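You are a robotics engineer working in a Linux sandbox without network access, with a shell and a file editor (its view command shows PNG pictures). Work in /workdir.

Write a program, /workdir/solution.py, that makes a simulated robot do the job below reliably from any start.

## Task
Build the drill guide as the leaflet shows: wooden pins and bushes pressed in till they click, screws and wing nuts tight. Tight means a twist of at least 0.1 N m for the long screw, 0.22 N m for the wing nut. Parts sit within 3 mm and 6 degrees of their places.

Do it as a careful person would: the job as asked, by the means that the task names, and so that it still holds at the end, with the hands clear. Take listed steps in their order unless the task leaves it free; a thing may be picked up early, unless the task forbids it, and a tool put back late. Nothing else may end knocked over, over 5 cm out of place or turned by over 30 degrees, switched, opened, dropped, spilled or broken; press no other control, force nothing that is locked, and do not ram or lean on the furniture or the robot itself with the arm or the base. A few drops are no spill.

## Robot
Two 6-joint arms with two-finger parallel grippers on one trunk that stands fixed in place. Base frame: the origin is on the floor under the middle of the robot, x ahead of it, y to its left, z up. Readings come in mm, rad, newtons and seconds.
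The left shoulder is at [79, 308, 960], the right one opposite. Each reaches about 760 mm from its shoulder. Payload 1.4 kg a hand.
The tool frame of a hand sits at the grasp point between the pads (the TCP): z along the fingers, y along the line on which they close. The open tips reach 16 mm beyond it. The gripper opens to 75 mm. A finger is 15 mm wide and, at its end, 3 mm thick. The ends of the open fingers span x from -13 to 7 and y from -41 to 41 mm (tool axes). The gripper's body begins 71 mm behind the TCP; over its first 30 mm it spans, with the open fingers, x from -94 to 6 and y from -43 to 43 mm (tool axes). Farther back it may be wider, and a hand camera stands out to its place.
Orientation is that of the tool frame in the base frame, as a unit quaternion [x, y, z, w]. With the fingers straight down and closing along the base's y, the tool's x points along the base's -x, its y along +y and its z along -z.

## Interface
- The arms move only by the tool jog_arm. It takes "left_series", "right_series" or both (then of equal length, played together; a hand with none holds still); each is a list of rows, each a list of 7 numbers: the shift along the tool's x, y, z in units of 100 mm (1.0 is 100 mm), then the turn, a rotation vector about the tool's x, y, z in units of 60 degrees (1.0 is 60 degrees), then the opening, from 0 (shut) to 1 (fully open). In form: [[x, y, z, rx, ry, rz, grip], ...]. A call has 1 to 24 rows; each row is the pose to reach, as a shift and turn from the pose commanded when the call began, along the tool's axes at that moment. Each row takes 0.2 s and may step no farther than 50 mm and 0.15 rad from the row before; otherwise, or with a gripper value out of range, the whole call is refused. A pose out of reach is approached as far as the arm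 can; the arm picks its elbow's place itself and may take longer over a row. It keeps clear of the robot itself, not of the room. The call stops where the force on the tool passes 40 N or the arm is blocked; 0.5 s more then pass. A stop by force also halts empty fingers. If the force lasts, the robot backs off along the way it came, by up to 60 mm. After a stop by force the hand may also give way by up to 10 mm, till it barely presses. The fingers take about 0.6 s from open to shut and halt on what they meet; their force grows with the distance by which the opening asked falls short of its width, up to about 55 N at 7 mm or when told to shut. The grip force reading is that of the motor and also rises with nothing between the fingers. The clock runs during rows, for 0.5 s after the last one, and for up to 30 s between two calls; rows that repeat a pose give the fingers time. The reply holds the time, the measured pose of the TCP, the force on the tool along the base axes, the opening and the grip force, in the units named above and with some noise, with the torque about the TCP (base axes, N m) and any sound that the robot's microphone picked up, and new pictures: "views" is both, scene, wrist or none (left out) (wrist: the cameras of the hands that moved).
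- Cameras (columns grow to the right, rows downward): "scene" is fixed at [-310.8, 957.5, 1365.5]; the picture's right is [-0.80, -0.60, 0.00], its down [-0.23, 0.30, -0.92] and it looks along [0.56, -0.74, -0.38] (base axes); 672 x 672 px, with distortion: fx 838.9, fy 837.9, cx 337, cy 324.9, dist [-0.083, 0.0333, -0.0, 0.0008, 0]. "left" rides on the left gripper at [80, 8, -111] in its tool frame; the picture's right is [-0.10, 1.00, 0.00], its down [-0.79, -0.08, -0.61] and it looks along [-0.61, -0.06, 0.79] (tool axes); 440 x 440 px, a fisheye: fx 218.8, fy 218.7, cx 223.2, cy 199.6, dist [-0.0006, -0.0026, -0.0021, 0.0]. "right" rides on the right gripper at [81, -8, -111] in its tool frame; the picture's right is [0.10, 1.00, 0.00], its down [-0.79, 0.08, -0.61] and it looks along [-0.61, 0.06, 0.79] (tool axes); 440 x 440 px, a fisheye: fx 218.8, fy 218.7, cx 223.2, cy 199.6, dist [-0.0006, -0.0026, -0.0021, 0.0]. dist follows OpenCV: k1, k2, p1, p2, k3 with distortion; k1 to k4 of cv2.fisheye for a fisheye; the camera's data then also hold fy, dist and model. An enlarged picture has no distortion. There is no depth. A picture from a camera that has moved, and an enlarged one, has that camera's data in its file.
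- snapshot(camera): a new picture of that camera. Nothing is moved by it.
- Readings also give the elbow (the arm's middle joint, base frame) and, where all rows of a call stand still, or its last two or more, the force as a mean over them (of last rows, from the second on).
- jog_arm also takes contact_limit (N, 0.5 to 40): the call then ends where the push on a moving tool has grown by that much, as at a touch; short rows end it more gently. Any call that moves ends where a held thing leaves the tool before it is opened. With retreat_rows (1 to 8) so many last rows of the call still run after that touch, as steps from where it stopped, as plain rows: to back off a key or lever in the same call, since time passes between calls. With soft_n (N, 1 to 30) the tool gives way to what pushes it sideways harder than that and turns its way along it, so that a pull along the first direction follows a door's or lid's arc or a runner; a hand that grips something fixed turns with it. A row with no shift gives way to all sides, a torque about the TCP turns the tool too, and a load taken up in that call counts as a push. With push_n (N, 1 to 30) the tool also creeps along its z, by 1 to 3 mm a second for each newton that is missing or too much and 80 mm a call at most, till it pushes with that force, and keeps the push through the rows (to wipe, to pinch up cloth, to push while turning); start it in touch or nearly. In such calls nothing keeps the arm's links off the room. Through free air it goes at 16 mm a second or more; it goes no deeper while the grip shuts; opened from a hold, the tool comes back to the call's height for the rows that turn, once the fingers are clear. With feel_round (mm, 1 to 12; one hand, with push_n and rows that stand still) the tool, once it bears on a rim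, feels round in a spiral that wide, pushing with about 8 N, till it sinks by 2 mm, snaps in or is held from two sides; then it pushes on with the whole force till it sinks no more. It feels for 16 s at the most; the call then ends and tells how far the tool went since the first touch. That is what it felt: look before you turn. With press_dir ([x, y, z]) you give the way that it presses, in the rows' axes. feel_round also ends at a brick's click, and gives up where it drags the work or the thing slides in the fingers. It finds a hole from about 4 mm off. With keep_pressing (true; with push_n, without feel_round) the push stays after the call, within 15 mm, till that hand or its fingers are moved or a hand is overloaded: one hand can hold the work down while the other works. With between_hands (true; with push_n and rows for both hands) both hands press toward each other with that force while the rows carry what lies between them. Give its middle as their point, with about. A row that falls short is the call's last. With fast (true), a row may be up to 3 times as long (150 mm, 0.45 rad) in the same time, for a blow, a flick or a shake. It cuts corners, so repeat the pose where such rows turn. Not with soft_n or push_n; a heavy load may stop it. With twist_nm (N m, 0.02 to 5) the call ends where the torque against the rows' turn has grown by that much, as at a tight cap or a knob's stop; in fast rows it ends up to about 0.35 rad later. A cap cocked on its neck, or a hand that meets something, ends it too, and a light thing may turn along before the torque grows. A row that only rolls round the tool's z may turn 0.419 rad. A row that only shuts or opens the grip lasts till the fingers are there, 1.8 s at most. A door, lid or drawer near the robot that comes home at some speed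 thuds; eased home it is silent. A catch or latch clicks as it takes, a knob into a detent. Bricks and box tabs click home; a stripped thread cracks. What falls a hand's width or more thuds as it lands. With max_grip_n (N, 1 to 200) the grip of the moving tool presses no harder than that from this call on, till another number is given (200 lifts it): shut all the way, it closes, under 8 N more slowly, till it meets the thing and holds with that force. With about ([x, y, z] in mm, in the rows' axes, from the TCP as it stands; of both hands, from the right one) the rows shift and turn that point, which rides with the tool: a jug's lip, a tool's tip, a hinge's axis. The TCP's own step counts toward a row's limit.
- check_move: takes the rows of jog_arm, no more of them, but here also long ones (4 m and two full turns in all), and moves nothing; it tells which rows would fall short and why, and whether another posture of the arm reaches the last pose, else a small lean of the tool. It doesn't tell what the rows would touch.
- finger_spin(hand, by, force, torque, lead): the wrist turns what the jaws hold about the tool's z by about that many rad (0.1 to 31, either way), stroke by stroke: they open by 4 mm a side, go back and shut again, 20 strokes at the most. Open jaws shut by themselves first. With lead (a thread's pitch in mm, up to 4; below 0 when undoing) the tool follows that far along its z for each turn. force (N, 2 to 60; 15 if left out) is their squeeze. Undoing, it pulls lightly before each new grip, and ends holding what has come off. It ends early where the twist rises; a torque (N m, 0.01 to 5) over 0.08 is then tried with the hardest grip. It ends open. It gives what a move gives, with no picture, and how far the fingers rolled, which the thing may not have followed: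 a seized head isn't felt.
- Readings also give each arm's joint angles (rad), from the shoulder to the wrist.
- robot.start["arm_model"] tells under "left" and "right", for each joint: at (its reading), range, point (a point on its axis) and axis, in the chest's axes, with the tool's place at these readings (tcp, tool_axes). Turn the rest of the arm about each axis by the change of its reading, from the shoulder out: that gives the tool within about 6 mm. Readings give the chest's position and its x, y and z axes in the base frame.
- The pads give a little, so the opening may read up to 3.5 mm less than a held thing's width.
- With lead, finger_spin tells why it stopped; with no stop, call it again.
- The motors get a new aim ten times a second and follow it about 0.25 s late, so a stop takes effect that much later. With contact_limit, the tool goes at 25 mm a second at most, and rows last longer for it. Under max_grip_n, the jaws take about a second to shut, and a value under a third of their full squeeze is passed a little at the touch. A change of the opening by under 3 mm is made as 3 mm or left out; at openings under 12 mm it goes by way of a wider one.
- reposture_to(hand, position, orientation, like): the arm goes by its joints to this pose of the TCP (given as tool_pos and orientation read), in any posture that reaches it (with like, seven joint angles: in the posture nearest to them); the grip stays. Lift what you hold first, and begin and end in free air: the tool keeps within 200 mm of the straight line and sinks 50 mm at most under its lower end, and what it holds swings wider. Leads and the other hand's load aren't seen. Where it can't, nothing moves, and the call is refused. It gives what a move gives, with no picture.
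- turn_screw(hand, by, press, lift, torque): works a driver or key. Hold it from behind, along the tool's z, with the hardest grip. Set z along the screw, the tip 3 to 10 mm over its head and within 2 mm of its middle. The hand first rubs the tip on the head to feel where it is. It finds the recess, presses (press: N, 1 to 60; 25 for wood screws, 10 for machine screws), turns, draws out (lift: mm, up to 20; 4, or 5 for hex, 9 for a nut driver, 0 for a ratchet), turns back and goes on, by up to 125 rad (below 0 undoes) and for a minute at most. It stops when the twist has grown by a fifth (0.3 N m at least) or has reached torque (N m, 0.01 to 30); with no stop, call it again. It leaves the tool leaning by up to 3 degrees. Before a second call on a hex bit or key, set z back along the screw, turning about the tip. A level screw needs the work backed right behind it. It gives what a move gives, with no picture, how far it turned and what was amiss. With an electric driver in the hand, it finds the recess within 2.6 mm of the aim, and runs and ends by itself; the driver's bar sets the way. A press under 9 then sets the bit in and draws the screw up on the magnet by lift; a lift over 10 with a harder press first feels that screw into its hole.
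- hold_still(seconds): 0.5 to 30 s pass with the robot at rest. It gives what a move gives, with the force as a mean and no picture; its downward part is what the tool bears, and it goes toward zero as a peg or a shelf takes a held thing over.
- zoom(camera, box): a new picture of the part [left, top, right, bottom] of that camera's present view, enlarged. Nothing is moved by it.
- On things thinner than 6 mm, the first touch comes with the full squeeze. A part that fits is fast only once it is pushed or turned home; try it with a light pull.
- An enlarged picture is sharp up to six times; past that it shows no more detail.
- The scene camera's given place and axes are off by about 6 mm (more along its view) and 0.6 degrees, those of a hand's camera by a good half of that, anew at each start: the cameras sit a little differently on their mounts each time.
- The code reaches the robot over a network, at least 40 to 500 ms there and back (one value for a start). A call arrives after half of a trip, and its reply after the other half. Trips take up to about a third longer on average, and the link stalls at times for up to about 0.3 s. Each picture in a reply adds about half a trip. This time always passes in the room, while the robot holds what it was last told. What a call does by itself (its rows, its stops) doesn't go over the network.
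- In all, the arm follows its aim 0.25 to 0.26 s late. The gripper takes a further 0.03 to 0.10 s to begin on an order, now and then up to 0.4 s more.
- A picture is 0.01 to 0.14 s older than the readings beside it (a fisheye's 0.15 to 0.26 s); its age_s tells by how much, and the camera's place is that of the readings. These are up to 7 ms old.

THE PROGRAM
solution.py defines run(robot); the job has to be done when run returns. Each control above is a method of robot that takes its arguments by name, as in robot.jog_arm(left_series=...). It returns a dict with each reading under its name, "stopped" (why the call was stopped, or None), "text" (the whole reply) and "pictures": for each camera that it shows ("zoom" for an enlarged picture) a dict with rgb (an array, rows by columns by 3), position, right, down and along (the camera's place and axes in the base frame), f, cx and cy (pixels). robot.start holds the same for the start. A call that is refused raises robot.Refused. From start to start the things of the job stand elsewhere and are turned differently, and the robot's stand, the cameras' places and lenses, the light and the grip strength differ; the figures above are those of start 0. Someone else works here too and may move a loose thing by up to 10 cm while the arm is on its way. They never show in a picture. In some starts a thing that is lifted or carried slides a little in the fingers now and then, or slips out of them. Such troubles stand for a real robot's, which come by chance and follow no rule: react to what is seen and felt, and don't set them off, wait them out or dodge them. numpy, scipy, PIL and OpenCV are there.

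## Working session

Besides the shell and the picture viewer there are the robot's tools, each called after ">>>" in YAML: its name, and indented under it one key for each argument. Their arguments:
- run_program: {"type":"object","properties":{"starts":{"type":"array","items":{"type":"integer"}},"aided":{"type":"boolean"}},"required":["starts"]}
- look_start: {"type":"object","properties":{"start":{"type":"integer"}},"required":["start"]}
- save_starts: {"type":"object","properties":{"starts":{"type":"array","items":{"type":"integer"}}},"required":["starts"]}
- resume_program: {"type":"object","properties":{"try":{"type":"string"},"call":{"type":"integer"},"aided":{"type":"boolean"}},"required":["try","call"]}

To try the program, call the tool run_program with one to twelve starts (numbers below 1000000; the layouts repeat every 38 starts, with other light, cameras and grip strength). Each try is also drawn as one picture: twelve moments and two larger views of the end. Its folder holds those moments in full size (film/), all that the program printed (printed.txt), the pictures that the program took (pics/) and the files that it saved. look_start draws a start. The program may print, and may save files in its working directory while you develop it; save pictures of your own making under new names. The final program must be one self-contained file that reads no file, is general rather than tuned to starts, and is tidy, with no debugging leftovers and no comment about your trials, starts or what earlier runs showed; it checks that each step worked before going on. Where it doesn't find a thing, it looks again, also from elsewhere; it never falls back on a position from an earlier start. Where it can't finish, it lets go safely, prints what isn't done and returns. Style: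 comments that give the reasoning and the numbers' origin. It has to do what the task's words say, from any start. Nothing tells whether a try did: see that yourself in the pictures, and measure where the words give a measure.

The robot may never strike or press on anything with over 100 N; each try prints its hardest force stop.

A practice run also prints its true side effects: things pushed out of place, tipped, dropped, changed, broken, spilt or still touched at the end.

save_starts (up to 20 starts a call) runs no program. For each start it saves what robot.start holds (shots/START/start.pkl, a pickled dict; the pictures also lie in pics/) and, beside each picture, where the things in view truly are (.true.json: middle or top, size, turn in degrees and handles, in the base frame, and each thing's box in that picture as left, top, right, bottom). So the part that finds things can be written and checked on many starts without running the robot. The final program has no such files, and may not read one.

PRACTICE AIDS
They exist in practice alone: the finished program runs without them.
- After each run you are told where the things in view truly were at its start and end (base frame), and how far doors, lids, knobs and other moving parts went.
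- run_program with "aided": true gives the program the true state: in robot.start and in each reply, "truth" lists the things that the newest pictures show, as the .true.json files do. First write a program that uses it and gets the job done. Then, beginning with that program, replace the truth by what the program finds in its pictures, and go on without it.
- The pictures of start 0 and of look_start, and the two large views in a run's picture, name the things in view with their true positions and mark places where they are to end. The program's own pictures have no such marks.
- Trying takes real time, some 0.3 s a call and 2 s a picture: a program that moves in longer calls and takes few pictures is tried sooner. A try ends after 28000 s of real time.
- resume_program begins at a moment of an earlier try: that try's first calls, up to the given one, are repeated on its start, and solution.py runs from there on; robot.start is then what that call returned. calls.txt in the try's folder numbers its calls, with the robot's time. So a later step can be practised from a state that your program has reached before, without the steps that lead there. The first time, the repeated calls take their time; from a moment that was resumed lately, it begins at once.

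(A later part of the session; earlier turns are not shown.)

```bash
cd /workdir && cat src/30_arm.py src/40_views.py
```

```text
# ======================================================================================
# The arms
# ======================================================================================

# Joint ranges and link lengths are those of robot.start["arm_model"], written for the six
# joints that move: base yaw, shoulder, elbow, wrist pitch, wrist yaw, roll.
JOINT_LOW = np.array([-2.5, -1.536, -1.536, -1.536, -1.536, -2.059])
JOINT_HIGH = np.array([2.5, 2.059, 1.483, 1.536, 1.536, 2.059])
JOINT_AXES = np.array([Z, Y, Y, Y, Z, X])
LINKS = np.array([(20, 0, 0), (0, 0, 264), (245, 0, 60), (74, 0, 0), (0, 0, 0), (166.3, 0, -44)], float)
TOOL_AXES = np.array([[0, 0, 1.0], [0, 1, 0], [-1, 0, 0]])
LINK_MASSES = np.array([0, 1.4, 1.0, 0.45, 0.4, 0.7])  # kg, rough: they only shape the sag


def chain(q):
    """The frame of each link at its joint, and last the tool's pose, from the arm's foot."""
    frames, R, p = [], np.eye(3), np.zeros(3)
    for angle, axis, link in zip(q, JOINT_AXES, LINKS):
        R = R @ turn(axis * angle)
        frames.append(pose(p, R))
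        p = p + R @ link
    return frames + [pose(p, R @ TOOL_AXES)]


def joints_for(T):
    """Joint angles for a tool pose (or a stack of them), elbow up. Out of reach, the arm is stretched."""
    wrist = T[..., :3, 3] - 166.3 * T[..., :3, 2] - 44 * T[..., :3, 0]
    yaw = np.arctan2(wrist[..., 1], wrist[..., 0])
    cos, sin = np.cos(yaw)[..., None], np.sin(yaw)[..., None]
    outward, sideways = cos * T[..., 0, :3] + sin * T[..., 1, :3], cos * T[..., 1, :3] - sin * T[..., 0, :3]
    side, roll = np.arcsin(np.clip(sideways[..., 2], -1, 1)), np.arctan2(sideways[..., 0], sideways[..., 1])
    pitch = np.arctan2(-T[..., 2, 2], outward[..., 2])
    out, up = np.hypot(wrist[..., 0], wrist[..., 1]) - 20 - 74 * np.cos(pitch), wrist[..., 2] + 74 * np.sin(pitch)
    upper, fore = 264, np.hypot(245, 60)
    bend = np.arccos(np.clip((out ** 2 + up ** 2 - upper ** 2 - fore ** 2) / (2 * upper * fore), -1, 1))
    shoulder = np.arctan2(out, up) - np.arctan2(fore * np.sin(bend), upper + fore * np.cos(bend))
    elbow = bend - np.arctan2(245, 60)
    return np.stack([yaw, shoulder, elbow, pitch - shoulder - elbow, side, roll], -1)


def weight_torques(q):
    """What the arm's own weight puts on each joint, N m."""
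    frames = chain(q)
    origins = np.array([frame[:3, 3] for frame in frames]) / 1000
    weights = np.outer(LINK_MASSES, -9.81 * Z)
    moments = np.cross((origins[:-1] + origins[1:]) / 2, weights)
    about_joints = np.cumsum(moments[::-1], 0)[::-1] - np.cross(origins[:-1], np.cumsum(weights[::-1], 0)[::-1])
    return np.array([frame[:3, :3] @ axis @ m for frame, axis, m in zip(frames, JOINT_AXES, about_joints)])


USUAL_TORQUES = weight_torques([0, 0.7, -0.2, 0.9, 0, 0])  # at work over the mat


def finger_pieces(opening):
    """The two fingers as convex pieces in the tool's frame: wedges with a blunt tip."""
    sections = [(16, -6, 3), (-11, -32, 7.5), (-49, -68, 22), (-71, -94, 28)]  # z, back edge, thickness
    return [np.vstack([block((back, 6.5), side * (opening / 2 + np.array([0, thick])), (z,))
                       for z, back, thick in pair])
            for side in (-1, 1) for pair in zip(sections, sections[1:])]


HAND_PIECES = [block((-94, 8), (-45, 45), (-101, -71)), block((-74, -14), (-30, 30), (-205, -101))]
CAMERA_PIECES = [block((66, 104), (-24, 24), (-140, -103)), block((-14, 66), (-14, 14), (-128, -114))]

# An arm's errors: its foot's place (3), joint zeros (6), sag per N m (6), and the camera's
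# seat (3 + 3). The spreads follow the figures given for the robot.
ERROR_SPREAD = np.r_[150, 150, 8, [0.045] * 6, 1e-5, 0.002, 0.004, 0.01, 0.01, 1e-5, [3.5] * 3, [0.007] * 3]


class Arm:
    """One arm. Its methods take and give true poses in the bench's frame."""

    def __init__(self, robot, name, latest):
        self.robot, self.name, self.latest = robot, name, latest
        self.side = 1 if name == "left" else -1
        self.foot = np.array([60.0, 300.0 * self.side, 960.0])
        self.errors = np.zeros(len(ERROR_SPREAD))
        self.lens = {key: value for key, value in robot.start["pictures"][name].items() if key != "rgb"}
        self.mount = inverse(self.read_pose()) @ shifted(camera_pose(self.lens), -self.foot)
        self.opening = 75.0
        self.held, self.hold = None, None  # what the fingers hold, and its pose in the tool's frame

    # ---- between readings and truth

    def read(self, what):
        return self.latest[f"{self.name}_{what}"]

    def read_pose(self):
        axes = Rotation.from_quat(self.read("orientation")).as_matrix()
        return pose(np.array(self.read("tool_pos")) - self.foot, axes)

    def base(self):
        return self.foot + self.errors[:3]

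    def flange(self, q, torques, errors):
        return shifted(chain(q + errors[3:9] + errors[9:15] * torques)[-1], self.foot + errors[:3])

    def seat(self, errors):
        return pose(errors[15:18], turn(errors[18:21]))

    def true_pose(self, reading):
        q = joints_for(reading)
        return self.flange(q, weight_torques(q), self.errors)

    def joints(self, T):
        """The joint readings at which the tool truly is at T."""
        q = joints_for(shifted(T, -self.base())) - self.errors[3:9]
        return q - self.errors[9:15] * weight_torques(q)

    def pose(self):
        return self.true_pose(self.read_pose())

    def eye(self):
        """The camera's true pose in the tool's frame."""
        return self.mount @ self.seat(self.errors)

    def width(self):
        return self.read("gripper_width")

    def slack(self, T):
        """How far (rad) the joints stay from their limits and from a straight elbow at T."""
        q = joints_for(pose(-self.base()) @ T)
        read = q - self.errors[3:9] - self.errors[9:15] * USUAL_TORQUES
        straight = np.minimum(q[..., 2], read[..., 2]) + np.arctan2(245, 60) - 0.25
        return np.minimum(np.minimum(read - JOINT_LOW, JOINT_HIGH - read).min(-1), straight)

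    # ---- moving

    def rows(self, poses):
        """jog_arm rows that lead through true poses."""
        back = inverse(self.read_pose())
        steps = [back @ chain(self.joints(T))[-1] for T in poses]
        return [[*(T[:3, 3] / 100).tolist(), *(turn_vector(T) / np.radians(60)).tolist(), self.opening / 75]
                for T in steps]

    def call(self, control, **arguments):
        reply = getattr(self.robot, control)(**arguments)
        self.latest.update(reply)
        return reply

    def jog(self, rows, **options):
        return self.call("jog_arm", **{f"{self.name}_series": rows}, **options)

    def line(self, goal, step=20.0, swing=0.12):
        start = self.pose()
        distance, angle = gap(start, goal)
        count = int(np.ceil(max(distance / step, angle / swing, 1)))
        return [blend(start, goal, (i + 1) / count) for i in range(count)]

    def follow(self, poses, **options):
        """Runs through poses, in as many calls as needed. Returns why it stopped early, if it did."""
        for first in range(0, len(poses), 20):
            part = poses[first:first + 20]
            # The arm rests a little off the last pose sent, so each call starts with a bridge.
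            reply = self.jog(self.rows(self.line(part[0], 45, 0.145) + part[1:]), **options)
            if reply["stopped"]:
                return reply["stopped"]
        return None

    def settle(self, goal, tolerance=0.6, tries=5, step=20.0):
        """Goes straight to a pose in free air and trims off what the joints' friction leaves."""
        for _ in range(tries):
            stopped = self.follow(self.line(goal, step))
            distance, angle = gap(self.pose(), goal)
            if stopped or (distance < tolerance and angle < 0.012 * max(1, tolerance)):
                return stopped
        return None

    def rest(self):
        """Waits till a picture, which is up to 0.26 s old, shows the arm at rest."""
        self.call("hold_still", seconds=0.5)

    def grip(self, opening, **options):
        """Moves the fingers alone and returns the opening that they reach."""
        self.opening = float(np.clip(opening, 0, 75))
        self.jog([[0.0] * 6 + [self.opening / 75]] * 2, **options)
        return self.width()

    # ---- looking

    def snapshot(self):
        return View(self, self.robot.snapshot(camera=self.name)["pictures"][self.name])

    def close_up(self, points, margin=6.0):
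        """An enlarged picture that holds the given points, with a margin in mm."""
        local = place(inverse(self.pose() @ self.eye()), np.atleast_2d(points))
        pixels = project(self.lens, local)
        half = np.ptp(pixels, axis=0).max() / 2 + margin * self.lens["f"] / np.linalg.norm(local, axis=1).min()
        half = np.clip(half, 37, 150)  # a box of 74 px is the sixfold enlargement
        centre = np.clip((pixels.min(0) + pixels.max(0)) / 2, half, 439 - half)
        box = np.r_[centre - half, centre + half].tolist()
        return View(self, self.robot.zoom(camera=self.name, box=box)["pictures"]["zoom"])


# ======================================================================================
# Pictures
# ======================================================================================

def camera_pose(picture):
    axes = np.c_[picture["right"], picture["down"], picture["along"]]
    return pose(picture["position"], Rotation.from_matrix(axes).as_matrix())


def bent(lens, angle):
    return angle * (1 + sum(k * angle ** (2 * i + 2) for i, k in enumerate(lens["dist"])))


def project(lens, points):
    """Pixels of points given in the camera's frame."""
    if lens.get("model") == "fisheye":
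        off_axis = np.maximum(np.hypot(points[:, 0], points[:, 1]), 1e-9)
        scale = bent(lens, np.arctan2(off_axis, points[:, 2])) / off_axis
    else:
        scale = 1 / np.maximum(points[:, 2], 1e-3)
    return points[:, :2] * scale[:, None] * (lens["f"], lens.get("fy", lens["f"])) + (lens["cx"], lens["cy"])


class View:
    """A picture of a hand camera, with the camera's true pose."""

    def __init__(self, arm, picture):
        self.arm, self.lens, self.rgb = arm, picture, picture["rgb"]
        self.q = joints_for(shifted(camera_pose(picture), -arm.foot) @ inverse(arm.mount))
        self.torques = weight_torques(self.q)
        self.opening, self.field = arm.width(), None
        self.hand = [faces_of(piece) for piece in finger_pieces(self.opening) + HAND_PIECES]
        self.update()

    def update(self):
        """Takes up the arm's present calibration."""
        self.tool = self.arm.flange(self.q, self.torques, self.arm.errors)
        self.pose = self.tool @ self.arm.eye()
        self.eye = self.pose[:3, 3]

    def pixels(self, points):
        return project(self.lens, place(inverse(self.pose), points))

    def rays(self, pixels):
        lens = self.lens
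        flat = (pixels - np.array([lens["cx"], lens["cy"]])) / (lens["f"], lens.get("fy", lens["f"]))
        radius = angle = np.linalg.norm(flat, axis=1)
        if lens.get("model") == "fisheye":
            for _ in range(3):
                angle = angle + radius - bent(lens, angle)
        else:
            angle = np.arctan(radius)
        return np.c_[unit(flat) * np.sin(angle)[:, None], np.cos(angle)] @ self.pose[:3, :3].T

    def on_plane(self, pixels, z):
        rays = self.rays(pixels)
        return self.eye + rays * ((z - self.eye[2]) / np.minimum(rays[:, 2], -1e-3))[:, None]

    def scale(self, point):
        """Pixels per mm at a point."""
        return self.lens["f"] / np.linalg.norm(point - self.eye, axis=-1)

    def shows(self, points, margin=1.0, border=4):
        """Which points lie in the picture and are not behind the hand itself (mm of margin)."""
        pixels = self.pixels(points)
        seen = ((pixels > border) & (pixels < np.array(self.rgb.shape[1::-1]) - 1 - border)).all(1)
        seen &= unit(points - self.eye) @ self.pose[:3, 2] > 0.5  # the fisheye's rim is black
        if margin is not None:
            back = inverse(self.tool)
            seen[seen] = ~screened(place(back, points[seen]), place(back, self.eye), self.hand, -margin)
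        return seen


def dark_spots(view):
    """Pixels of round dark spots: peaks of the smaller curvature of the brightness."""
    brightness = np.log(view.rgb.max(2).astype(np.float32) + 15)
    best = 0
    for size in (1.2, 1.8, 2.6, 3.8, 5.5):
        smooth = cv2.GaussianBlur(brightness, (0, 0), size)
        xx, yy, xy = (cv2.Sobel(smooth, -1, dx, dy) / 4 for dx, dy in ((2, 0), (0, 2), (1, 1)))
        best = np.maximum(best, size ** 2 * ((xx + yy) / 2 - np.hypot((xx - yy) / 2, xy)))
    rows, columns = np.nonzero((best == cv2.dilate(best, np.ones((5, 5)))) & (best > 0.06))
    return np.c_[columns, rows].astype(float)


def find_pattern(view, spots, holes, z, least, yaw_limit=np.pi, stretch=0.15):
    """Looks for a pattern of holes on a level top at height z, before the camera is trusted.

    Pairs of spots are tried as pairs of holes; the best trials are then fitted with a
    homography's affine part, which takes up a few degrees of camera error. Returns the
    pattern's pose, the holes that were matched and their pixels, or None.
    """
    points = view.on_plane(spots, z)
    keep = (np.linalg.norm(points - view.eye, axis=1) < 2.0 * (view.eye[2] - z)) & view.shows(points, 4)
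    spots, found = spots[keep], points[keep, :2] @ (1, 1j)
    model = holes[:, :2] @ (1, 1j)
    trials = []
    for i, j in itertools.combinations(range(len(model)), 2):
        if 60 < abs(model[j] - model[i]) < 170:
            ratio = (found[None] - found[:, None]) / (model[j] - model[i])
            a, b = np.nonzero((abs(abs(ratio) - 1) < stretch) & (abs(np.angle(ratio)) <= yaw_limit))
            trials += list(found[a, None] + ratio[a, b, None] * (model - model[i]))
    if not trials:
        return None
    trials = np.array(trials)
    misses = np.array([abs(column[:, None] - found).min(1) for column in trials.T])
    best = None
    terms = np.c_[np.ones(len(model)), model, 0.02 * model.conj()]
    for guess in trials[np.argsort(-np.exp(-(misses / 4) ** 2).sum(0))[:12]]:
        for limit in (6, 4, 3):
            distance = abs(guess[:, None] - found)
            nearest, matched = distance.argmin(1), distance.min(1) < limit
            if matched.sum() < least:
                break
            answer = np.linalg.lstsq(np.vstack([terms[matched], [0, 0, 0.1]]),
                                     np.r_[found[nearest[matched]], 0], rcond=None)[0]
            guess = terms @ answer
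        else:
            score = np.exp(-(distance.min(1) / 3) ** 2).sum()
            if best is None or score > best[0]:
                T = flat_pose(answer[0].real, answer[0].imag, z - holes[0, 2], np.angle(answer[1]))
                best = score, T, holes[matched, :3], spots[nearest[matched]]
    return best and best[1:]


PLAN_X, PLAN_Y = np.arange(300, 680.0), np.arange(-575, 460.0)  # a plan has one cell per mm


def plan_view(view, z):
    """The picture redrawn from above on the level z, and how finely (px per mm) it shows each cell.

    Colours are logarithms relative to the mat's, which takes out exposure and colour cast.
    """
    coarse = block(PLAN_X[2::5], PLAN_Y[2::5], (z,))
    shape = len(PLAN_X) // 5, len(PLAN_Y) // 5

    def fine(values):
        return cv2.resize(values.reshape(*shape, -1).astype(np.float32), (len(PLAN_Y), len(PLAN_X)))

    colour = np.log(cv2.remap(view.rgb, fine(view.pixels(coarse)), None, cv2.INTER_CUBIC) + np.float32(8))
    detail = fine(view.scale(coarse) * unit(view.eye - coarse)[:, 2]) * (fine(view.shows(coarse, 3)) > 0.99)
    mat = (detail > 0.3) & (PLAN_X[:, None] > MAT_X[0]) & (PLAN_Y > MAT_Y[0]) & (PLAN_Y < MAT_Y[1])
    samples = colour[mat][::7]
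    if len(samples) < 500:
        return colour, 0 * detail
    # Wood and paint are all redder than the mat, which is the greenest thing in view.
    green = samples @ (-0.75, 1, -0.25)
    return colour - np.median(samples[green > np.percentile(green, 65)], 0).astype(np.float32), detail


def mosaic(views, z):
    """One plan from many pictures, each cell from those that show it best."""
    total, weights = 0, 1e-9
    for view in views:
        colour, detail = plan_view(view, z)
        total, weights = total + colour * detail[..., None] ** 6, weights + detail ** 6
    return total / weights[..., None]
```

```bash
cd /workdir && cat src/45_fit.py src/50_cell.py
```

```text
# ======================================================================================
# Fitting shapes to the edges in pictures
# ======================================================================================

def edge_field(view):
    """Per pixel, the 2 x 2 tensor of the squared colour gradient, in units of the grain.

    Dividing by the local brightness makes an edge as strong in the hand's shadow as in the
    light. Hue counts more than brightness, as a shadow on the grey mat has no edge in it.
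    """
    if view.field is None:
        red, green, blue = view.rgb.astype(np.float32).transpose(2, 0, 1)
        grey, size = (red + green + blue) / 3, 0.7 if view.lens.get("model") == "fisheye" else 1.2
        planes = [cv2.GaussianBlur(grey, (0, 0), size)]
        planes += [1.5 * cv2.GaussianBlur(channel - green, (0, 0), 1.3 * size) for channel in (red, blue)]
        gx, gy = (np.array([cv2.Sobel(plane, -1, *order) for plane in planes]) for order in ((1, 0), (0, 1)))
        field = np.array([(gx * gx).sum(0), (gx * gy).sum(0), (gy * gy).sum(0)])
        field /= (cv2.GaussianBlur(grey, (0, 0), 8 * size) + 25) ** 2
        view.field = field / max(np.median((field[0] + field[2])[40:180, 60:380]), 1e-4)
    return view.field


def edge_strength(view, pixels, normals):
    """How much more the colour changes across a line than along it."""
    xx, xy, yy = (map_coordinates(plane, np.moveaxis(pixels, -1, 0)[::-1], order=1) for plane in edge_field(view))
    nx, ny = normals[..., 0], normals[..., 1]
    across = np.maximum(xx * nx * nx + 2 * xy * nx * ny + yy * ny * ny, 0)
    return np.maximum(np.sqrt(across) - 0.7 * np.sqrt(np.maximum(xx + yy - across, 0)), 0)


def credit(strength):
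    """0 for grain, towards 1 for a clear edge, so that one bright edge cannot outvote the rest."""
    return strength ** 2 / (strength ** 2 + 2.5 ** 2)


def visible_edges(solid, T, view, cover=(), most=260):
    """Edge points in the solid's frame, and their normals in the picture.

    cover: (solid, pose) pairs that may stand in front. None: not even the hand does.
    """
    points, along = solid.edges(place(inverse(T), view.eye))
    keep = view.shows(place(T, points), None if cover is None else 0.6)
    for other, there in cover or ():
        back = inverse(there)
        keep &= ~screened(place(back @ T, points), place(back, view.eye), other.pieces, 0.05)
    keep = np.nonzero(keep)[0]
    keep = keep[::len(keep) // most + 1]
    tangent = unit(view.pixels(place(T, points[keep] + 0.1 * along[keep])) - view.pixels(place(T, points[keep])))
    return points[keep], tangent[:, ::-1] * (1, -1)


def freedom(shifts=(), turns=()):
    """Ways in which a pose is uncertain: shifts (mm) and turns (rad), each as long as its spread."""
    return np.array([np.r_[v, 0, 0, 0] for v in shifts] + [np.r_[0, 0, 0, v] for v in turns])


def nearest_edges(view, pixels, normals, span):
    """For each pixel, the way along its normal to the best edge within about `span`, and its worth."""
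    steps = np.linspace(-1.5, 1.5, 25) * span
    profile = edge_strength(view, pixels[:, None] + steps[:, None] * normals[:, None], normals[:, None])
    before, here, after = profile[:, :-2], profile[:, 1:-1], profile[:, 2:]
    worth = credit(here) * (here >= np.maximum(before, after)) * np.exp(-0.5 * (steps[1:-1] / span) ** 2)
    pick = np.arange(len(pixels)), worth.argmax(1)
    nudge = 0.5 * (after - before)[pick] / np.maximum((2 * here - before - after)[pick], 1e-6)
    return steps[1:-1][pick[1]] + np.clip(nudge, -1, 1) * (steps[1] - steps[0]), worth[pick]


def fit(solid, T, views, free, reach=2.0, cover=(), pivot=None):
    """Moves a solid, within `free`, till its edges lie on those of the pictures.

    reach is how far off (mm) the edges may be at first. Returns the pose and the share of
    its visible edges that the pictures bear out.
    """
    centre = place(T, solid.middle) if pivot is None else pivot
    amounts, support = np.zeros(len(free)), 0.0

    def moved(u):
        twist = u @ free
        return shifted(swung(T, centre, twist[3:]), twist[:3])

    for width in np.geomspace(reach, min(reach, 0.35), 7):
        now = moved(amounts)
        nudged = [moved(amounts + 0.01 * step) for step in np.eye(len(free))]
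        slopes, offsets, weights, worths = [], [], [], []
        for view in views:
            points, normals = visible_edges(solid, now, view, cover)
            if len(points) >= 8:
                pixels, span = view.pixels(place(now, points)), max(width * view.scale(centre), 1.2)
                offset, worth = nearest_edges(view, pixels, normals, span)
                slope = [((view.pixels(place(other, points)) - pixels) * normals).sum(1) / 0.01 for other in nudged]
                slopes.append(np.array(slope).T / span)
                offsets.append(offset / span)
                # Neighbouring samples share their errors: a picture counts as 60 of them.
                weights.append(9 * worth * min(1, 60 / len(points)))
                worths.append(worth)
        if not slopes:
            return T, 0.0
        slope, offset, weight = np.vstack(slopes), np.concatenate(offsets), np.concatenate(weights)
        change = np.zeros(len(free))
        for _ in range(4):
            trust = weight / (1 + 6 * (offset - slope @ change) ** 2)
            change = np.linalg.solve(slope.T * trust @ slope + np.eye(len(free)), slope.T * trust @ offset - amounts)
        amounts, support = amounts + change, np.concatenate(worths).mean()
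    return moved(amounts), support


def edge_maps(view, blur):
    """Edge credit for eight directions of the normal, widened by `blur` pixels."""
    xx, xy, yy = edge_field(view)
    maps = []
    for angle in np.arange(8) * np.pi / 8:
        nx, ny = np.float32(np.cos(angle)), np.float32(np.sin(angle))
        across = np.maximum(xx * nx * nx + 2 * xy * nx * ny + yy * ny * ny, 0)
        strength = np.maximum(np.sqrt(across) - np.sqrt(np.maximum(xx + yy - across, 0)), 0)
        maps.append(cv2.GaussianBlur(credit(strength), (0, 0), blur))
    return np.array(maps)


def search(solid, guesses, views, shifts, cover=(), keep=3, most=90):
    """Scores each guessed pose at each shift by the edges under it. Returns the best, one per guess."""
    step = np.sort(np.linalg.norm(shifts - shifts[0], axis=1))[1]
    maps = [edge_maps(view, max(0.6, 0.45 * step * view.scale(place(guesses[0], solid.middle)))) for view in views]
    results = []
    for T in guesses:
        scores = np.zeros(len(shifts))
        for view, field in zip(views, maps):
            points, normals = visible_edges(solid, T, view, cover, most)
            if len(points) >= 8:
                there = place(T, points)
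                pixels = view.pixels(there)
                slopes = np.array([view.pixels(there + axis) - pixels for axis in np.eye(3)])
                pixels = np.rint(pixels + np.tensordot(shifts, slopes, 1)).astype(int)
                pixels = np.clip(pixels, 0, np.array(field.shape[:0:-1]) - 1)
                bins = np.rint(np.arctan2(normals[:, 1], normals[:, 0]) * 8 / np.pi).astype(int) % 8
                scores += field[bins, pixels[..., 1], pixels[..., 0]].sum(1) / max(len(points), 30)
        results.append((scores.max() / len(views), shifted(T, shifts[scores.argmax()])))
    return [T for _, T in sorted(results, key=lambda result: -result[0])[:keep]]


def grid(reach, step, first=X, second=Y):
    steps = np.arange(-np.ceil(reach / step), np.ceil(reach / step) + 1) * step
    return np.array([a * first + b * second for a in steps for b in steps if np.hypot(a, b) <= reach + step])


# ======================================================================================
# Keeping clear of things
# ======================================================================================

def with_margins(*groups):
    """Rows of (x, y, z, margin, side): side tells which finger a point moves with."""
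    return np.vstack([np.c_[points, np.full(len(points), margin), np.full(len(points), side)]
                      for points, margin, side in groups])


# The farther from the fingertips, the less exactly a point's place is known.
SHUT = finger_pieces(0)
HAND_SKIN = with_margins((skin(SHUT[0], 3), 0, -1), (skin(SHUT[3], 3), 0, 1),
                         *[(skin(SHUT[i], 7), 1.5, side) for i, side in ((1, -1), (2, -1), (4, 1), (5, 1))],
                         *[(skin(piece, 11), 5, 0) for piece in HAND_PIECES + CAMERA_PIECES])
WRIST_SKIN = with_margins((skin(block((-40, 112), (-38, 38), (-40, 88)), 16), 10, 0))  # on the wrist pitch link


class Thing:
    """A loose part: what kind it is, where it lies and whether it is built in."""

    def __init__(self, kind, T):
        self.kind, self.solid, self.pose, self.built = kind, SOLIDS[kind], T, False

    @property
    def middle(self):
        return place(self.pose, self.solid.middle)


class Obstacles:
    """Convex pieces standing on the bench."""

    FIXED = [(faces_of(piece), piece.min(0), piece.max(0)) for piece in SUPPORTS + FURNITURE]

    def __init__(self, things, supports=True):
        self.pieces = self.FIXED[0 if supports else len(SUPPORTS):]
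        for thing in things:
            for faces, corners in zip(thing.solid.pieces, thing.solid.parts):
                corners = place(thing.pose, corners)
                self.pieces.append((faces @ inverse(thing.pose), corners.min(0), corners.max(0)))
        self.low, self.high = (np.array([piece[i] for piece in self.pieces]) for i in (1, 2))

    def clearance(self, points, margins=0.0, enough=12.0):
        """The least room that the points have beyond their margins, counted up to `enough`."""
        margins = np.broadcast_to(margins, len(points))
        reach = enough + margins.max()
        close = ((self.low < points.max(0) + reach) & (self.high > points.min(0) - reach)).all(1)
        for i in np.nonzero(close)[0]:
            faces, low, high = self.pieces[i]
            near = ((points > low - reach) & (points < high + reach)).all(1)
            if near.any():
                enough = min(enough, ((points[near] @ faces[:, :3].T + faces[:, 3]).max(1) - margins[near]).min())
        return enough

    def around(self, arm, T, opening, load=None):
        """The room round a hand at T, and round the points (tool frame) of what it carries."""
        points = HAND_SKIN[:, :3] + np.outer(HAND_SKIN[:, 4], Y * opening / 2)
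        wrist = shifted(chain(joints_for(shifted(T, -arm.base())))[3], arm.base())
        room = min(self.clearance(place(T, points), HAND_SKIN[:, 3]),
                   self.clearance(place(wrist, WRIST_SKIN[:, :3]), WRIST_SKIN[:, 3]))
        return room if load is None else min(room, self.clearance(place(T, load)))


class Cell:
    """The two arms and all that is known of the bench."""

    def __init__(self, robot):
        latest = dict(robot.start)
        self.left, self.right = self.arms = [Arm(robot, name, latest) for name in ("left", "right")]
        self.things = []

    def obstacles(self, *without, supports=True):
        held = [arm.held for arm in self.arms]
        return Obstacles([thing for thing in self.things if thing not in held + list(without)], supports)

    def other(self, arm):
        return self.right if arm is self.left else self.left

    def home(self, arm):
        """Up and to its own side, where the arm is out of the other one's way."""
        return pose(arm.base() + (215, 40 * arm.side + 35, 20), hand_axes(0, 0))

    def park(self, arm):
        if gap(arm.pose(), self.home(arm))[0] > 25:
            self.travel(arm, self.home(arm), alone=False)

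    def route(self, arm, start, goal):
        """Poses from start to goal: up, across by the joints, and down; as low as is free."""
        obstacles = self.obstacles()
        load = arm.held and place(arm.hold, arm.held.solid.skin)

        def room(T):
            return obstacles.around(arm, T, arm.opening, load) if arm.slack(T) > 0 else -np.inf

        def raised(T, height, pull):
            inward = unit((arm.base() - T[:3, 3]) * (1, 1, 0))
            return shifted(T, Z * max(height - T[2, 3], 0) + inward * pull * (T[0, 3] > arm.errors[0] + 380))

        def straight(A, B):
            count = int(np.ceil(gap(A, B)[0] / 15))
            return [blend(A, B, (i + 1) / count) for i in range(count)]

        least = [min(6, room(T) - 0.5) for T in (start, goal)]
        lowest = min(start[2, 3], goal[2, 3])
        for rise, pull in sorted(itertools.product((0, 25, 50, 80, 120, 170, 230), (0, 25, 60, 120)), key=sum):
            up, down = (raised(T, lowest + rise, pull) for T in (start, goal))
            a, b = arm.joints(up), arm.joints(down)
            count = int(np.ceil(max(abs(b - a) @ (500, 500, 400, 220, 170, 45) / 45, abs(b - a).sum() / 0.17, 1)))
            across = [arm.true_pose(chain(a + (b - a) * (i + 1) / count)[-1]) for i in range(count)]
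            legs = straight(start, up), across, straight(down, goal)
            needs = least[0], 6 if count > 2 else min(least), least[1]
            if all(room(T) >= need for leg, need in zip(legs, needs) for T in leg):
                return [T for leg in legs for T in leg]
        raise Trouble(f"no free way for the {arm.name} hand")

    def travel(self, arm, goal, alone=True):
        if alone:
            self.park(self.other(arm))
        stopped = arm.follow(self.route(arm, arm.pose(), goal))
        if stopped:
            raise Trouble(f"the {arm.name} arm was stopped on its way: {stopped}")

    def viewpoint(self, arm, x, y, z, yaw, lean):
        """The asked pose, or one drawn back and leant forward till it is free and in reach."""
        obstacles = self.obstacles()
        for back in range(0, 200, 15):
            inward = unit((arm.base() - (x, y, z)) * (1, 1, 0))
            T = pose((x, y, z + back / 4) + back * inward, hand_axes(yaw, lean + back / 8))
            if arm.slack(T) > 0.08 and obstacles.around(arm, T, arm.opening) >= 12:
                return T
        return None
```

```bash
cd /workdir && cat src/55_survey.py src/60_parts.py; cat solution.py | tail -40; cat dev/rec.py dev/dbg.py dev/t1.py
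```

```text
# ======================================================================================
# The survey: where the arms stand, and how their readings are off
# ======================================================================================

# Hand poses (x, y, z, yaw, lean) that between them see all the mat from some 200 mm, and
# that spread each joint over the angles at which it will work.
VIEWPOINTS = {
    "left": [(410, 330, 850, 15, 0), (500, 340, 850, -10, 22), (440, 190, 870, 75, 25), (505, 200, 845, 0, 18),
             (400, 170, 850, -10, -5), (440, 200, 880, -95, -25), (510, 70, 850, -20, 20), (400, 20, 850, -25, 5),
             (450, 40, 870, -80, 30), (470, -20, 870, -35, 22)],
    "right": [(400, -470, 850, -15, 0), (520, -460, 850, 0, 20), (515, -340, 850, 10, 15), (400, -330, 850, 15, 0),
              (440, -170, 880, -70, 30), (400, -200, 880, 80, -15), (530, -160, 870, 5, 30), (410, -90, 860, 30, 5),
              (450, -20, 870, 25, 20), (400, 60, 870, 55, 10)],
}


def adjust(arms, sightings, poses):
    """Fits the arms' errors, and the flat poses of the loose things, to all sightings at once.

    A sighting is (view, name, points, pixels, normals, weights): points of the thing `name`
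    (one in `poses`, the "bench" or the "hand") were seen at these pixels, measured along the
    normals. The spread of the errors is the prior. Returns the median miss in pixels.
    """
    size = len(ERROR_SPREAD)
    first = {key: i * size for i, key in enumerate(arms)}
    first.update({name: len(arms) * size + 3 * i for i, name in enumerate(poses)})
    prior = np.r_[np.ones(len(arms) * size), np.full(3 * len(poses), 1e-6)]
    nudges = [flat_pose(*step[:2], 0, step[2] / 100) for step in 0.001 * np.eye(3)]
    for _ in range(8):
        errors = np.concatenate([arm.errors / ERROR_SPREAD for arm in arms] + [np.zeros(3 * len(poses))])
        normal_matrix, gradient, misses, cameras = np.diag(prior), prior * errors, [], {}
        for view, name, points, pixels, normals, weights in sightings:
            if view not in cameras:
                varied = view.arm.errors + 0.001 * np.eye(size + 1, size, -1) * ERROR_SPREAD
                cameras[view] = [inverse((np.eye(4) if name == "hand" else view.arm.flange(view.q, view.torques, e))
                                         @ view.arm.mount @ view.arm.seat(e)) for e in varied]
            T = poses.get(name, np.eye(4))
            variants = [back @ T for back in cameras[view]] + [cameras[view][0] @ T @ nudge for nudge in nudges]
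            miss, *others = (((project(view.lens, place(V, points)) - pixels) * normals).sum(1) for V in variants)
            slope = np.zeros((len(miss), len(prior)))
            slope[:, first[view.arm]:first[view.arm] + size] = (others[:size] - miss).T / 0.001
            if name in poses:
                slope[:, first[name]:first[name] + 3] = (others[size:] - miss).T / 0.001
            trust = weights / np.sqrt(1 + (miss / 0.5) ** 2)  # a far miss is likely a mismatch
            normal_matrix += slope.T * trust @ slope
            gradient += slope.T * trust @ miss
            misses.append(miss)
        change = -np.linalg.solve(normal_matrix, gradient)
        for arm in arms:
            arm.errors = arm.errors + change[first[arm]:first[arm] + size] * ERROR_SPREAD
        for name in poses:
            x, y, yaw = change[first[name]:first[name] + 3]
            poses[name] = poses[name] @ flat_pose(x, y, 0, yaw / 100)
    return np.median(abs(np.concatenate(misses)))


def hole_sighting(view, name, holes, pixels):
    """Hole centres as a sighting: each is measured across and down the picture."""
    return (view, name, np.repeat(holes, 2, 0), np.repeat(pixels, 2, 0),
            np.tile(np.eye(2), (len(holes), 1)), np.full(2 * len(holes), 4.0))


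def find_bench(cell):
    """Looks for the racks from above all tall things; that tells roughly where the arms stand."""
    arm = cell.left
    for x, y in ((400, 230), (440, 300), (350, 130), (440, 130), (350, 350)):
        arm.settle(pose((x, y, 965), hand_axes(0, 3)), 8, step=40)
        view = arm.snapshot()
        found = find_pattern(view, dark_spots(view), RACK_HOLES, RACK_HOLES[0, 2], 7, yaw_limit=0.5)
        if found:
            adjust([arm], [hole_sighting(view, "bench", *found[1:])], {})
            cell.right.errors[:2] = arm.errors[:2]
            return
    raise Trouble("the racks are nowhere to be seen")


def commonest(poses):
    """The pose that most of the others agree with."""
    return max(poses, key=lambda A: sum(gap(A, B)[0] < 25 and gap(A, B)[1] < 0.2 for B in poses))


def find_slab(views, kind):
    """The rough pose of the board (pale wood) or the fence (dark wood), from a plan of its colour."""
    solid = SOLIDS[kind]
    red, green, blue = cv2.GaussianBlur(mosaic(views, MAT + 20), (0, 0), 1.5).transpose(2, 0, 1)
    if kind == "board":
        likely = (red - blue > 0.12) & (red - green < 0.3) & (green > 0.1)
    else:
        likely = (red - green > 0.12) & (red - green < 0.65) & (green < 0.05)
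    likely = cv2.resize((likely & (PLAN_Y < 330)).astype(np.float32), None, fx=0.5, fy=0.5, interpolation=cv2.INTER_AREA)
    x, y = np.mgrid[-200:201:2, -200:201:2]
    best = []
    for yaw in np.radians(np.arange(-45, 45, 1.5)):
        beyond = np.maximum(abs(x * np.cos(yaw) + y * np.sin(yaw)) - solid.high[0],
                            abs(y * np.cos(yaw) - x * np.sin(yaw)) - solid.high[1])
        template = np.where(beyond < 0, 1, np.where(beyond < 14, -0.8, 0)).astype(np.float32)
        score = cv2.filter2D(likely, -1, template, borderType=cv2.BORDER_CONSTANT) / (beyond < 0).sum()
        i, j = np.unravel_index(score.argmax(), score.shape)
        best.append((score[i, j], PLAN_X[2 * i], PLAN_Y[2 * j], MAT, yaw))
    return flat_pose(*max(best)[1:]) if max(best)[0] > 0.3 else None


def edge_sightings(view, poses, rough):
    """Matches the edges of all big things. rough: first shift the whole scene onto the picture."""
    solids = {"bench": (BENCH, np.eye(4)), **{name: (SOLIDS[name], T) for name, T in poses.items()}}
    offset = np.eye(4)
    if rough:
        scene = Solid.joined(solids.values())
        scene.middle = view.on_plane(np.array([[220.0, 110.0]]), MAT)[0]
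        offset = search(scene, [offset], [view], grid(26, 2), most=400)[0]
        offset = fit(scene, offset, [view], freedom(4 * np.eye(3), 0.02 * np.eye(3)), 4)[0]
    sightings = []
    for name, (solid, T) in solids.items():
        cover = [(other, offset @ there) for other, there in solids.values() if other is not solid]
        points, normals = visible_edges(solid, offset @ T, view, cover, 400)
        near = view.scale(place(T, points)) > 0.6
        points, normals = points[near], normals[near]
        if len(points) >= 8:
            pixels = view.pixels(place(offset @ T, points))
            way, worth = nearest_edges(view, pixels, normals, 1.5)
            sightings.append((view, name, points, pixels + way[:, None] * normals, normals, worth ** 2))
    return sightings


def finger_sightings(arm):
    """The fingertips at two openings: the known way between them tells how far off they are."""
    sightings, offset = [], np.eye(4)
    for opening in (14, 45, 75):
        tips = Solid(finger_pieces(arm.grip(opening))[::3], spacing=0.6)
        tips.samples = tips.samples[tips.samples[:, 2] > -6]
        arm.rest()
        view = arm.close_up(place(arm.pose(), tips.samples[:, :3]), 8)
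        T = search(tips, [view.tool @ offset], [view], grid(2 if sightings else 10, 0.7, *view.pose[:3, :2].T), None)[0]
        T, support = fit(tips, T, [view], freedom(4 * np.eye(3)), 2, None)
        if support < 0.4:
            raise Trouble(f"the {arm.name} camera does not show its fingertips")
        offset = inverse(view.tool) @ T
        points, normals = visible_edges(tips, T, view, None)
        pixels = view.pixels(place(T, points))
        way, worth = nearest_edges(view, pixels, normals, 1.5)
        sightings.append((view, "hand", points, pixels + way[:, None] * normals, normals, worth ** 2))
    return sightings


def survey(cell):
    """Takes pictures all over the mat, and of the fingertips against the pale board."""
    find_bench(cell)
    views, fingers = [], []
    for arm in cell.arms:
        for viewpoint in VIEWPOINTS[arm.name]:
            T = cell.viewpoint(arm, *viewpoint)
            if T is not None:
                cell.travel(arm, T)
                arm.rest()
                views.append(arm.snapshot())
        cell.travel(arm, cell.viewpoint(arm, 500, 60 * arm.side - 112, 850, -25 * arm.side, 15))
        fingers += finger_sightings(arm)
    return views, fingers


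def calibrate(cell, views, fingers):
    """Calibrates both arms: first on the patterns of holes, then on all edges of the big things.

    Returns the poses of board, fence and plate.
    """
    sightings, plates = [], []
    for view in views:
        spots = dark_spots(view)
        racks = find_pattern(view, spots, RACK_HOLES, RACK_HOLES[0, 2], 7, yaw_limit=0.3)
        plate = find_pattern(view, spots, PLATE_HOLES, MAT + 12, 9)
        if racks and np.linalg.norm(place(racks[0], RACK_HOLES[5, :3]) - RACK_HOLES[5, :3]) < 60:
            sightings.append(hole_sighting(view, "bench", *racks[1:]))
        if plate:
            sightings.append(hole_sighting(view, "plate", *plate[1:]))
            plates.append(plate[0])
    poses = {"plate": commonest(plates)} if plates else {}
    adjust(cell.arms, sightings + fingers, poses)
    for view in views:
        view.update()
    for kind in ("board", "fence"):
        T = find_slab(views, kind)
        if T is not None:
            guesses = [T @ flat_pose(0, 0, 0, yaw) for yaw in np.radians(np.arange(-5, 5.1, 1))]
            T = search(SOLIDS[kind], guesses, views, grid(16, 2), most=200)[0]
            poses[kind] = fit(SOLIDS[kind], T, views, freedom((5 * X, 5 * Y), (0.03 * Z,)), 3)[0]
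    for rough in (True, True, False, False):
        sightings = [sighting for view in views for sighting in edge_sightings(view, poses, rough)]
        miss = adjust(cell.arms, sightings + fingers, poses)
        for view in views:
            view.update()
    return poses, miss, sightings


# ======================================================================================
# Finding the loose parts
# ======================================================================================

# The tilts (degrees from upright) at which each kind can rest: on an end, on its side,
# on head and tip, or leaning on something.
TILTS = {
    "blue bush": (0, 25, 48, 72, 90, 180), "red bush": (0, 25, 48, 72, 90, 180),
    "index pin": (0, 30, 55, 75, 90, 180), "screw": (86, 70, 100), "pin": (90, 0),
    "wing nut": (90, 0, 120, 180), "stop block": (0,), "washer": (0,), "fence": (0,), "plate": (0,),
}
ROUND = {"blue bush", "red bush", "index pin", "screw", "pin", "washer"}


def floor_at(cell, points, *without):
    """The height of what lies under each point: table, mat, or a slab lying on the mat."""
    on_mat = (points[:, 0] > MAT_X[0]) & (points[:, 1] > MAT_Y[0]) & (points[:, 1] < MAT_Y[1])
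    height = np.where(on_mat, MAT, TABLE)
    for thing in cell.things:
        if thing.kind in ("board", "fence", "plate") and thing not in without:
            corners = thing.solid.parts[0]
            local = place(inverse(thing.pose), points)
            top = thing.pose[2, 3] + corners[:, 2].max()
            above = (abs(local[:, :2]) < corners[:, :2].max(0)).all(1) & (points[:, 2] > top - 6)
            height = np.where(above, np.maximum(height, top), height)
    return height


def resting(cell, kind, middle, tilt, yaw, *without):
    """A part tilted about its y axis, turned (degrees), and let down at a place till it touches."""
    solid = SOLIDS[kind]
    T = pose(middle, turn(Z * np.radians(yaw)) @ turn(Y * np.radians(tilt))) @ pose(-solid.middle)
    corners = place(T, solid.corners)
    floor = floor_at(cell, corners * (1, 1, 0) + Z * middle[2], *without)
    return shifted(T, Z * (floor - corners[:, 2]).max())


def rest_poses(cell, kind, middle, *without):
    """All the ways in which a part may rest about a place."""
    step = {"screw": 5, "stop block": 6}.get(kind, 15)
    poses = []
    for tilt in TILTS[kind]:
        level = tilt % 180 == 0
        yaws = [0] if level and kind in ROUND else range(0, 180 if level else 360, step)
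        poses += [resting(cell, kind, middle, tilt, yaw, *without) for yaw in yaws]
    return poses


def tilt_of(T):
    return np.degrees(np.arccos(np.clip(T[2, 2], -1, 1)))


def resting_freedom(kind, T):
    """How a resting part's pose is uncertain. Its height is known about as well as the camera's."""
    turns = [] if kind in ROUND else [0.15 * Z]
    if 10 < tilt_of(T) < 170:
        turns = [0.15 * Z, 0.1 * unit(np.cross(Z, T[:3, 2]))] + ([] if kind in ROUND else [0.12 * T[:3, 2]])
    return freedom((4 * X, 4 * Y, 0.6 * Z), turns)


def neighbours(cell, thing, middle, reach=70):
    """What may hide a part at this place, for `cover`."""
    near = [other for other in cell.things if other is not thing
            and np.linalg.norm(other.middle - middle) < other.solid.radius + reach]
    return [(other.solid, other.pose) for other in near] + [(RACK_SHAPES, np.eye(4))]


def recognise(cell, kind, middle, views, reach, step, thing=None):
    """The rest pose near a place that the pictures bear out best, and how well they do."""
    solid, cover = SOLIDS[kind], neighbours(cell, thing, middle)
    guesses = search(solid, rest_poses(cell, kind, middle, thing), views, grid(reach, step), cover, keep=5)
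    fits = [fit(solid, T, views, resting_freedom(kind, T), 1.5 * step, cover) for T in guesses]
    return max(fits, key=lambda result: result[1])


def footprint(pieces, margin):
    """The cells of a plan that lie under convex pieces or within a margin of them."""
    mask = np.zeros((len(PLAN_X), len(PLAN_Y)), np.uint8)
    for corners in pieces:
        cells = np.rint(corners[:, 1::-1] - (PLAN_Y[0], PLAN_X[0])).astype(np.int32)
        cv2.fillConvexPoly(mask, cv2.convexHull(cells), 1)
    return cv2.distanceTransform(1 - mask, cv2.DIST_L2, 5) <= margin


def peaks(values, spacing, least, most):
    """The places of the highest values of a plan, a spacing apart."""
    values, found = values.copy(), []
    while len(found) < most and values.max() > least:
        i, j = np.unravel_index(values.argmax(), values.shape)
        found.append(np.array([PLAN_X[i], PLAN_Y[j], MAT + 10]))
        cv2.circle(values, (int(j), int(i)), spacing, 0, -1)
    return found


def likely_places(cell, kind, plan, most):
    """Where a plan shows the colour of this kind; for bare metal, where the mat is not smooth."""
    red, green, blue = plan.transpose(2, 0, 1)
    known = [place(thing.pose, part) for thing in cell.things for part in thing.solid.parts]
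    if kind in ("screw", "wing nut", "washer"):
        rough = cv2.GaussianBlur(green, (0, 0), 1) - cv2.GaussianBlur(green, (0, 0), 4)
        values = abs(rough) + 0.7 * np.clip(blue - (red + green) / 2, 0, 0.25)
        values *= ~footprint(known + FURNITURE, 5) & (PLAN_X[:, None] > MAT_X[0] + 2)
        return peaks(cv2.GaussianBlur(values.astype(np.float32), (0, 0), 6), 28, 0.02, most)
    colour = {"blue bush": np.minimum(blue - red - 0.45, blue - green - 0.15),
              "index pin": np.minimum(green - blue - 0.65, 0.4 - red + green),
              "pin": np.minimum(red - blue - 0.25, green)}.get(kind, red - green - 0.55) > 0
    colour &= ~footprint(known + FURNITURE[len(RACKS):], 1)
    wide = cv2.morphologyEx(colour.astype(np.uint8), cv2.MORPH_OPEN, cv2.getStructuringElement(cv2.MORPH_ELLIPSE, (29, 29)))
    if kind == "stop block":
        return peaks(cv2.GaussianBlur(wide.astype(np.float32), (0, 0), 12), 30, 0.4, most)
    if kind == "red bush":
        colour &= cv2.dilate(wide, np.ones((17, 17))) == 0
    return peaks(cv2.GaussianBlur(colour.astype(np.float32), (0, 0), 5), 17, 0.2, most)


def best_views(views, point, count=3):
    around = point + circle(12, 0, count=6)
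    merit = [view.shows(around).mean() ** 2 * view.scale(point) * unit(view.eye - point)[2] for view in views]
    return [views[i] for i in np.argsort(merit)[::-1][:count] if merit[i] > 0.6 * max(merit) > 0]


def find_parts(cell, kind, count, views, plan):
    """Up to `count` parts of a kind that the cell does not know of yet, the clearest first."""
    found = []
    for middle in likely_places(cell, kind, plan, count + 4):
        chosen = best_views(views, middle)
        if chosen:
            found.append(recognise(cell, kind, middle, chosen, 14, 1.5))
    things = []
    for T, support in sorted(found, key=lambda result: -result[1]):
        thing = Thing(kind, T)
        thing.support = support
        if all(np.linalg.norm(thing.middle - other.middle) > 14 for other in things + cell.things):
            things.append(thing)
    return things


import sys,time; sys.path.insert(0,'/workdir/dev')
from main import *
from rec import *
def run(robot):
    robot=Rec(robot); t=time.time(); cell=Cell(robot)
    views,fingers=survey(cell)
    for v in views+[f[0] for f in fingers]: v.field=None
    save(dict(cell=cell,views=views,fingers=fingers,truth=robot.truth,n=robot.n),'survey.pk')
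"""dev-only proxy: counts calls, keeps truth, saves state"""
import pickle,os,sys,time
import numpy as np
class Rec:
    def __init__(s,robot,n0=0):
        s.r=robot; s.start=robot.start; s.Refused=robot.Refused; s.n=n0; s.truth=list(robot.start.get('truth') or []); s.log=open('log.txt','a')
    def __getattr__(s,name):
        if name.startswith('__'): raise AttributeError(name)
        f=getattr(s.r,name)
        def call(**kw):
            r=f(**kw); s.n+=1
            if r.get('truth'): s.truth+=r['truth']; s.last_truth=r['truth']
            h='left' if 'left_series' in kw or kw.get('hand')=='left' or kw.get('camera')=='left' else 'right'
            if name not in('snapshot','zoom'):
                opt={k:v for k,v in kw.items() if 'series' not in k}; rows=kw.get(h+'_series',[])
                extra={k:v for k,v in r.items() if not k.startswith(('left_','right_','chest')) and k not in('text','pictures','time','truth') and v is not None}
                s.log.write(f"{s.n} {name} {h[0]} n={len(rows)} {np.round(np.array(rows[-1])*[100,100,100,60,60,60,75],1).tolist() if rows else ''} {opt} -> t={r.get('time')} p={r.get(h+'_tool_pos')} F={r.get(h+'_contact_force')} T={r.get(h+'_ft_torque')} w={r.get(h+'_gripper_width')}/{r.get(h+'_grasp_force')} {extra}\n")
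            else: s.log.write(f"{s.n} {name} {h[0]}\n")
            s.log.flush(); return r
        return call
    def __getstate__(s): return {'n':s.n}
    def __setstate__(s,d): s.__dict__.update(d)
def save(obj,name): pickle.dump(obj,open(name,'wb'))
import pickle,glob,sys,time,os
import main
from main import *
from PIL import Image
np.set_printoptions(precision=2,suppress=True,linewidth=170)
class R: pass
def fake(s):
    r=R(); r.start=pickle.load(open(f'/workdir/shots/{s}/start.pkl','rb')); latest=dict(r.start)
    return [Arm(r,h,latest) for h in('left','right')]
def draw(view,items=(),up=1,text=None,gain=None):
    im=view.rgb.copy()
    if gain: im=np.clip(255*(im/255.)**gain,0,255).astype(np.uint8)
    if up!=1: im=cv2.resize(im,None,fx=up,fy=up,interpolation=cv2.INTER_CUBIC)
    for it in items:
        solid,T=it[:2]; col=it[2] if len(it)>2 else (0,255,0)
        p,_=visible_edges(solid,T,view,it[3] if len(it)>3 else (),600)
        for u in (view.pixels(place(T,p))+.5)*up-.5: cv2.circle(im,tuple(np.rint(u).astype(int).tolist()),0 if up==1 else 1,col,-1)
    if text: cv2.putText(im,text,(3,14),0,.45,(255,255,0))
    return im
def sheet(ims,cols,path='/tmp/m.png'):
    h=max(i.shape[0] for i in ims); w=max(i.shape[1] for i in ims); M=np.zeros((h*((len(ims)+cols-1)//cols),w*cols,3),np.uint8)
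    for k,i in enumerate(ims): M[k//cols*h:k//cols*h+i.shape[0],k%cols*w:k%cols*w+i.shape[1]]=i
    Image.fromarray(M).save(path)
from dbg import *
for run in sys.argv[1:]:
    d=pickle.load(open(run+'/survey.pk','rb')); cell,views=d['cell'],d['views']; t=time.time()
    poses,miss,S=calibrate(cell,views); print(run,round(miss,3),round(time.time()-t,1),{k:np.r_[T[:2,3],np.degrees(heading(T[:,0]))] for k,T in poses.items()})
    for a in cell.arms: print(a.errors[:3],np.degrees(a.errors[3:15]),a.errors[15:18],np.degrees(a.errors[18:]))
    pickle.dump(dict(d,poses=poses),open(run+'/cal.pk','wb'))
ims=[draw(v,[(BENCH,np.eye(4))]+[(SOLIDS[k],T,(255,0,255)) for k,T in poses.items()])[:330] for v in views]
sheet(ims,4)
M=mosaic(views,752); Image.fromarray(np.clip(110*np.exp(M),0,255).astype(np.uint8)[::-1,::-1]).save('/tmp/mos.png')
```

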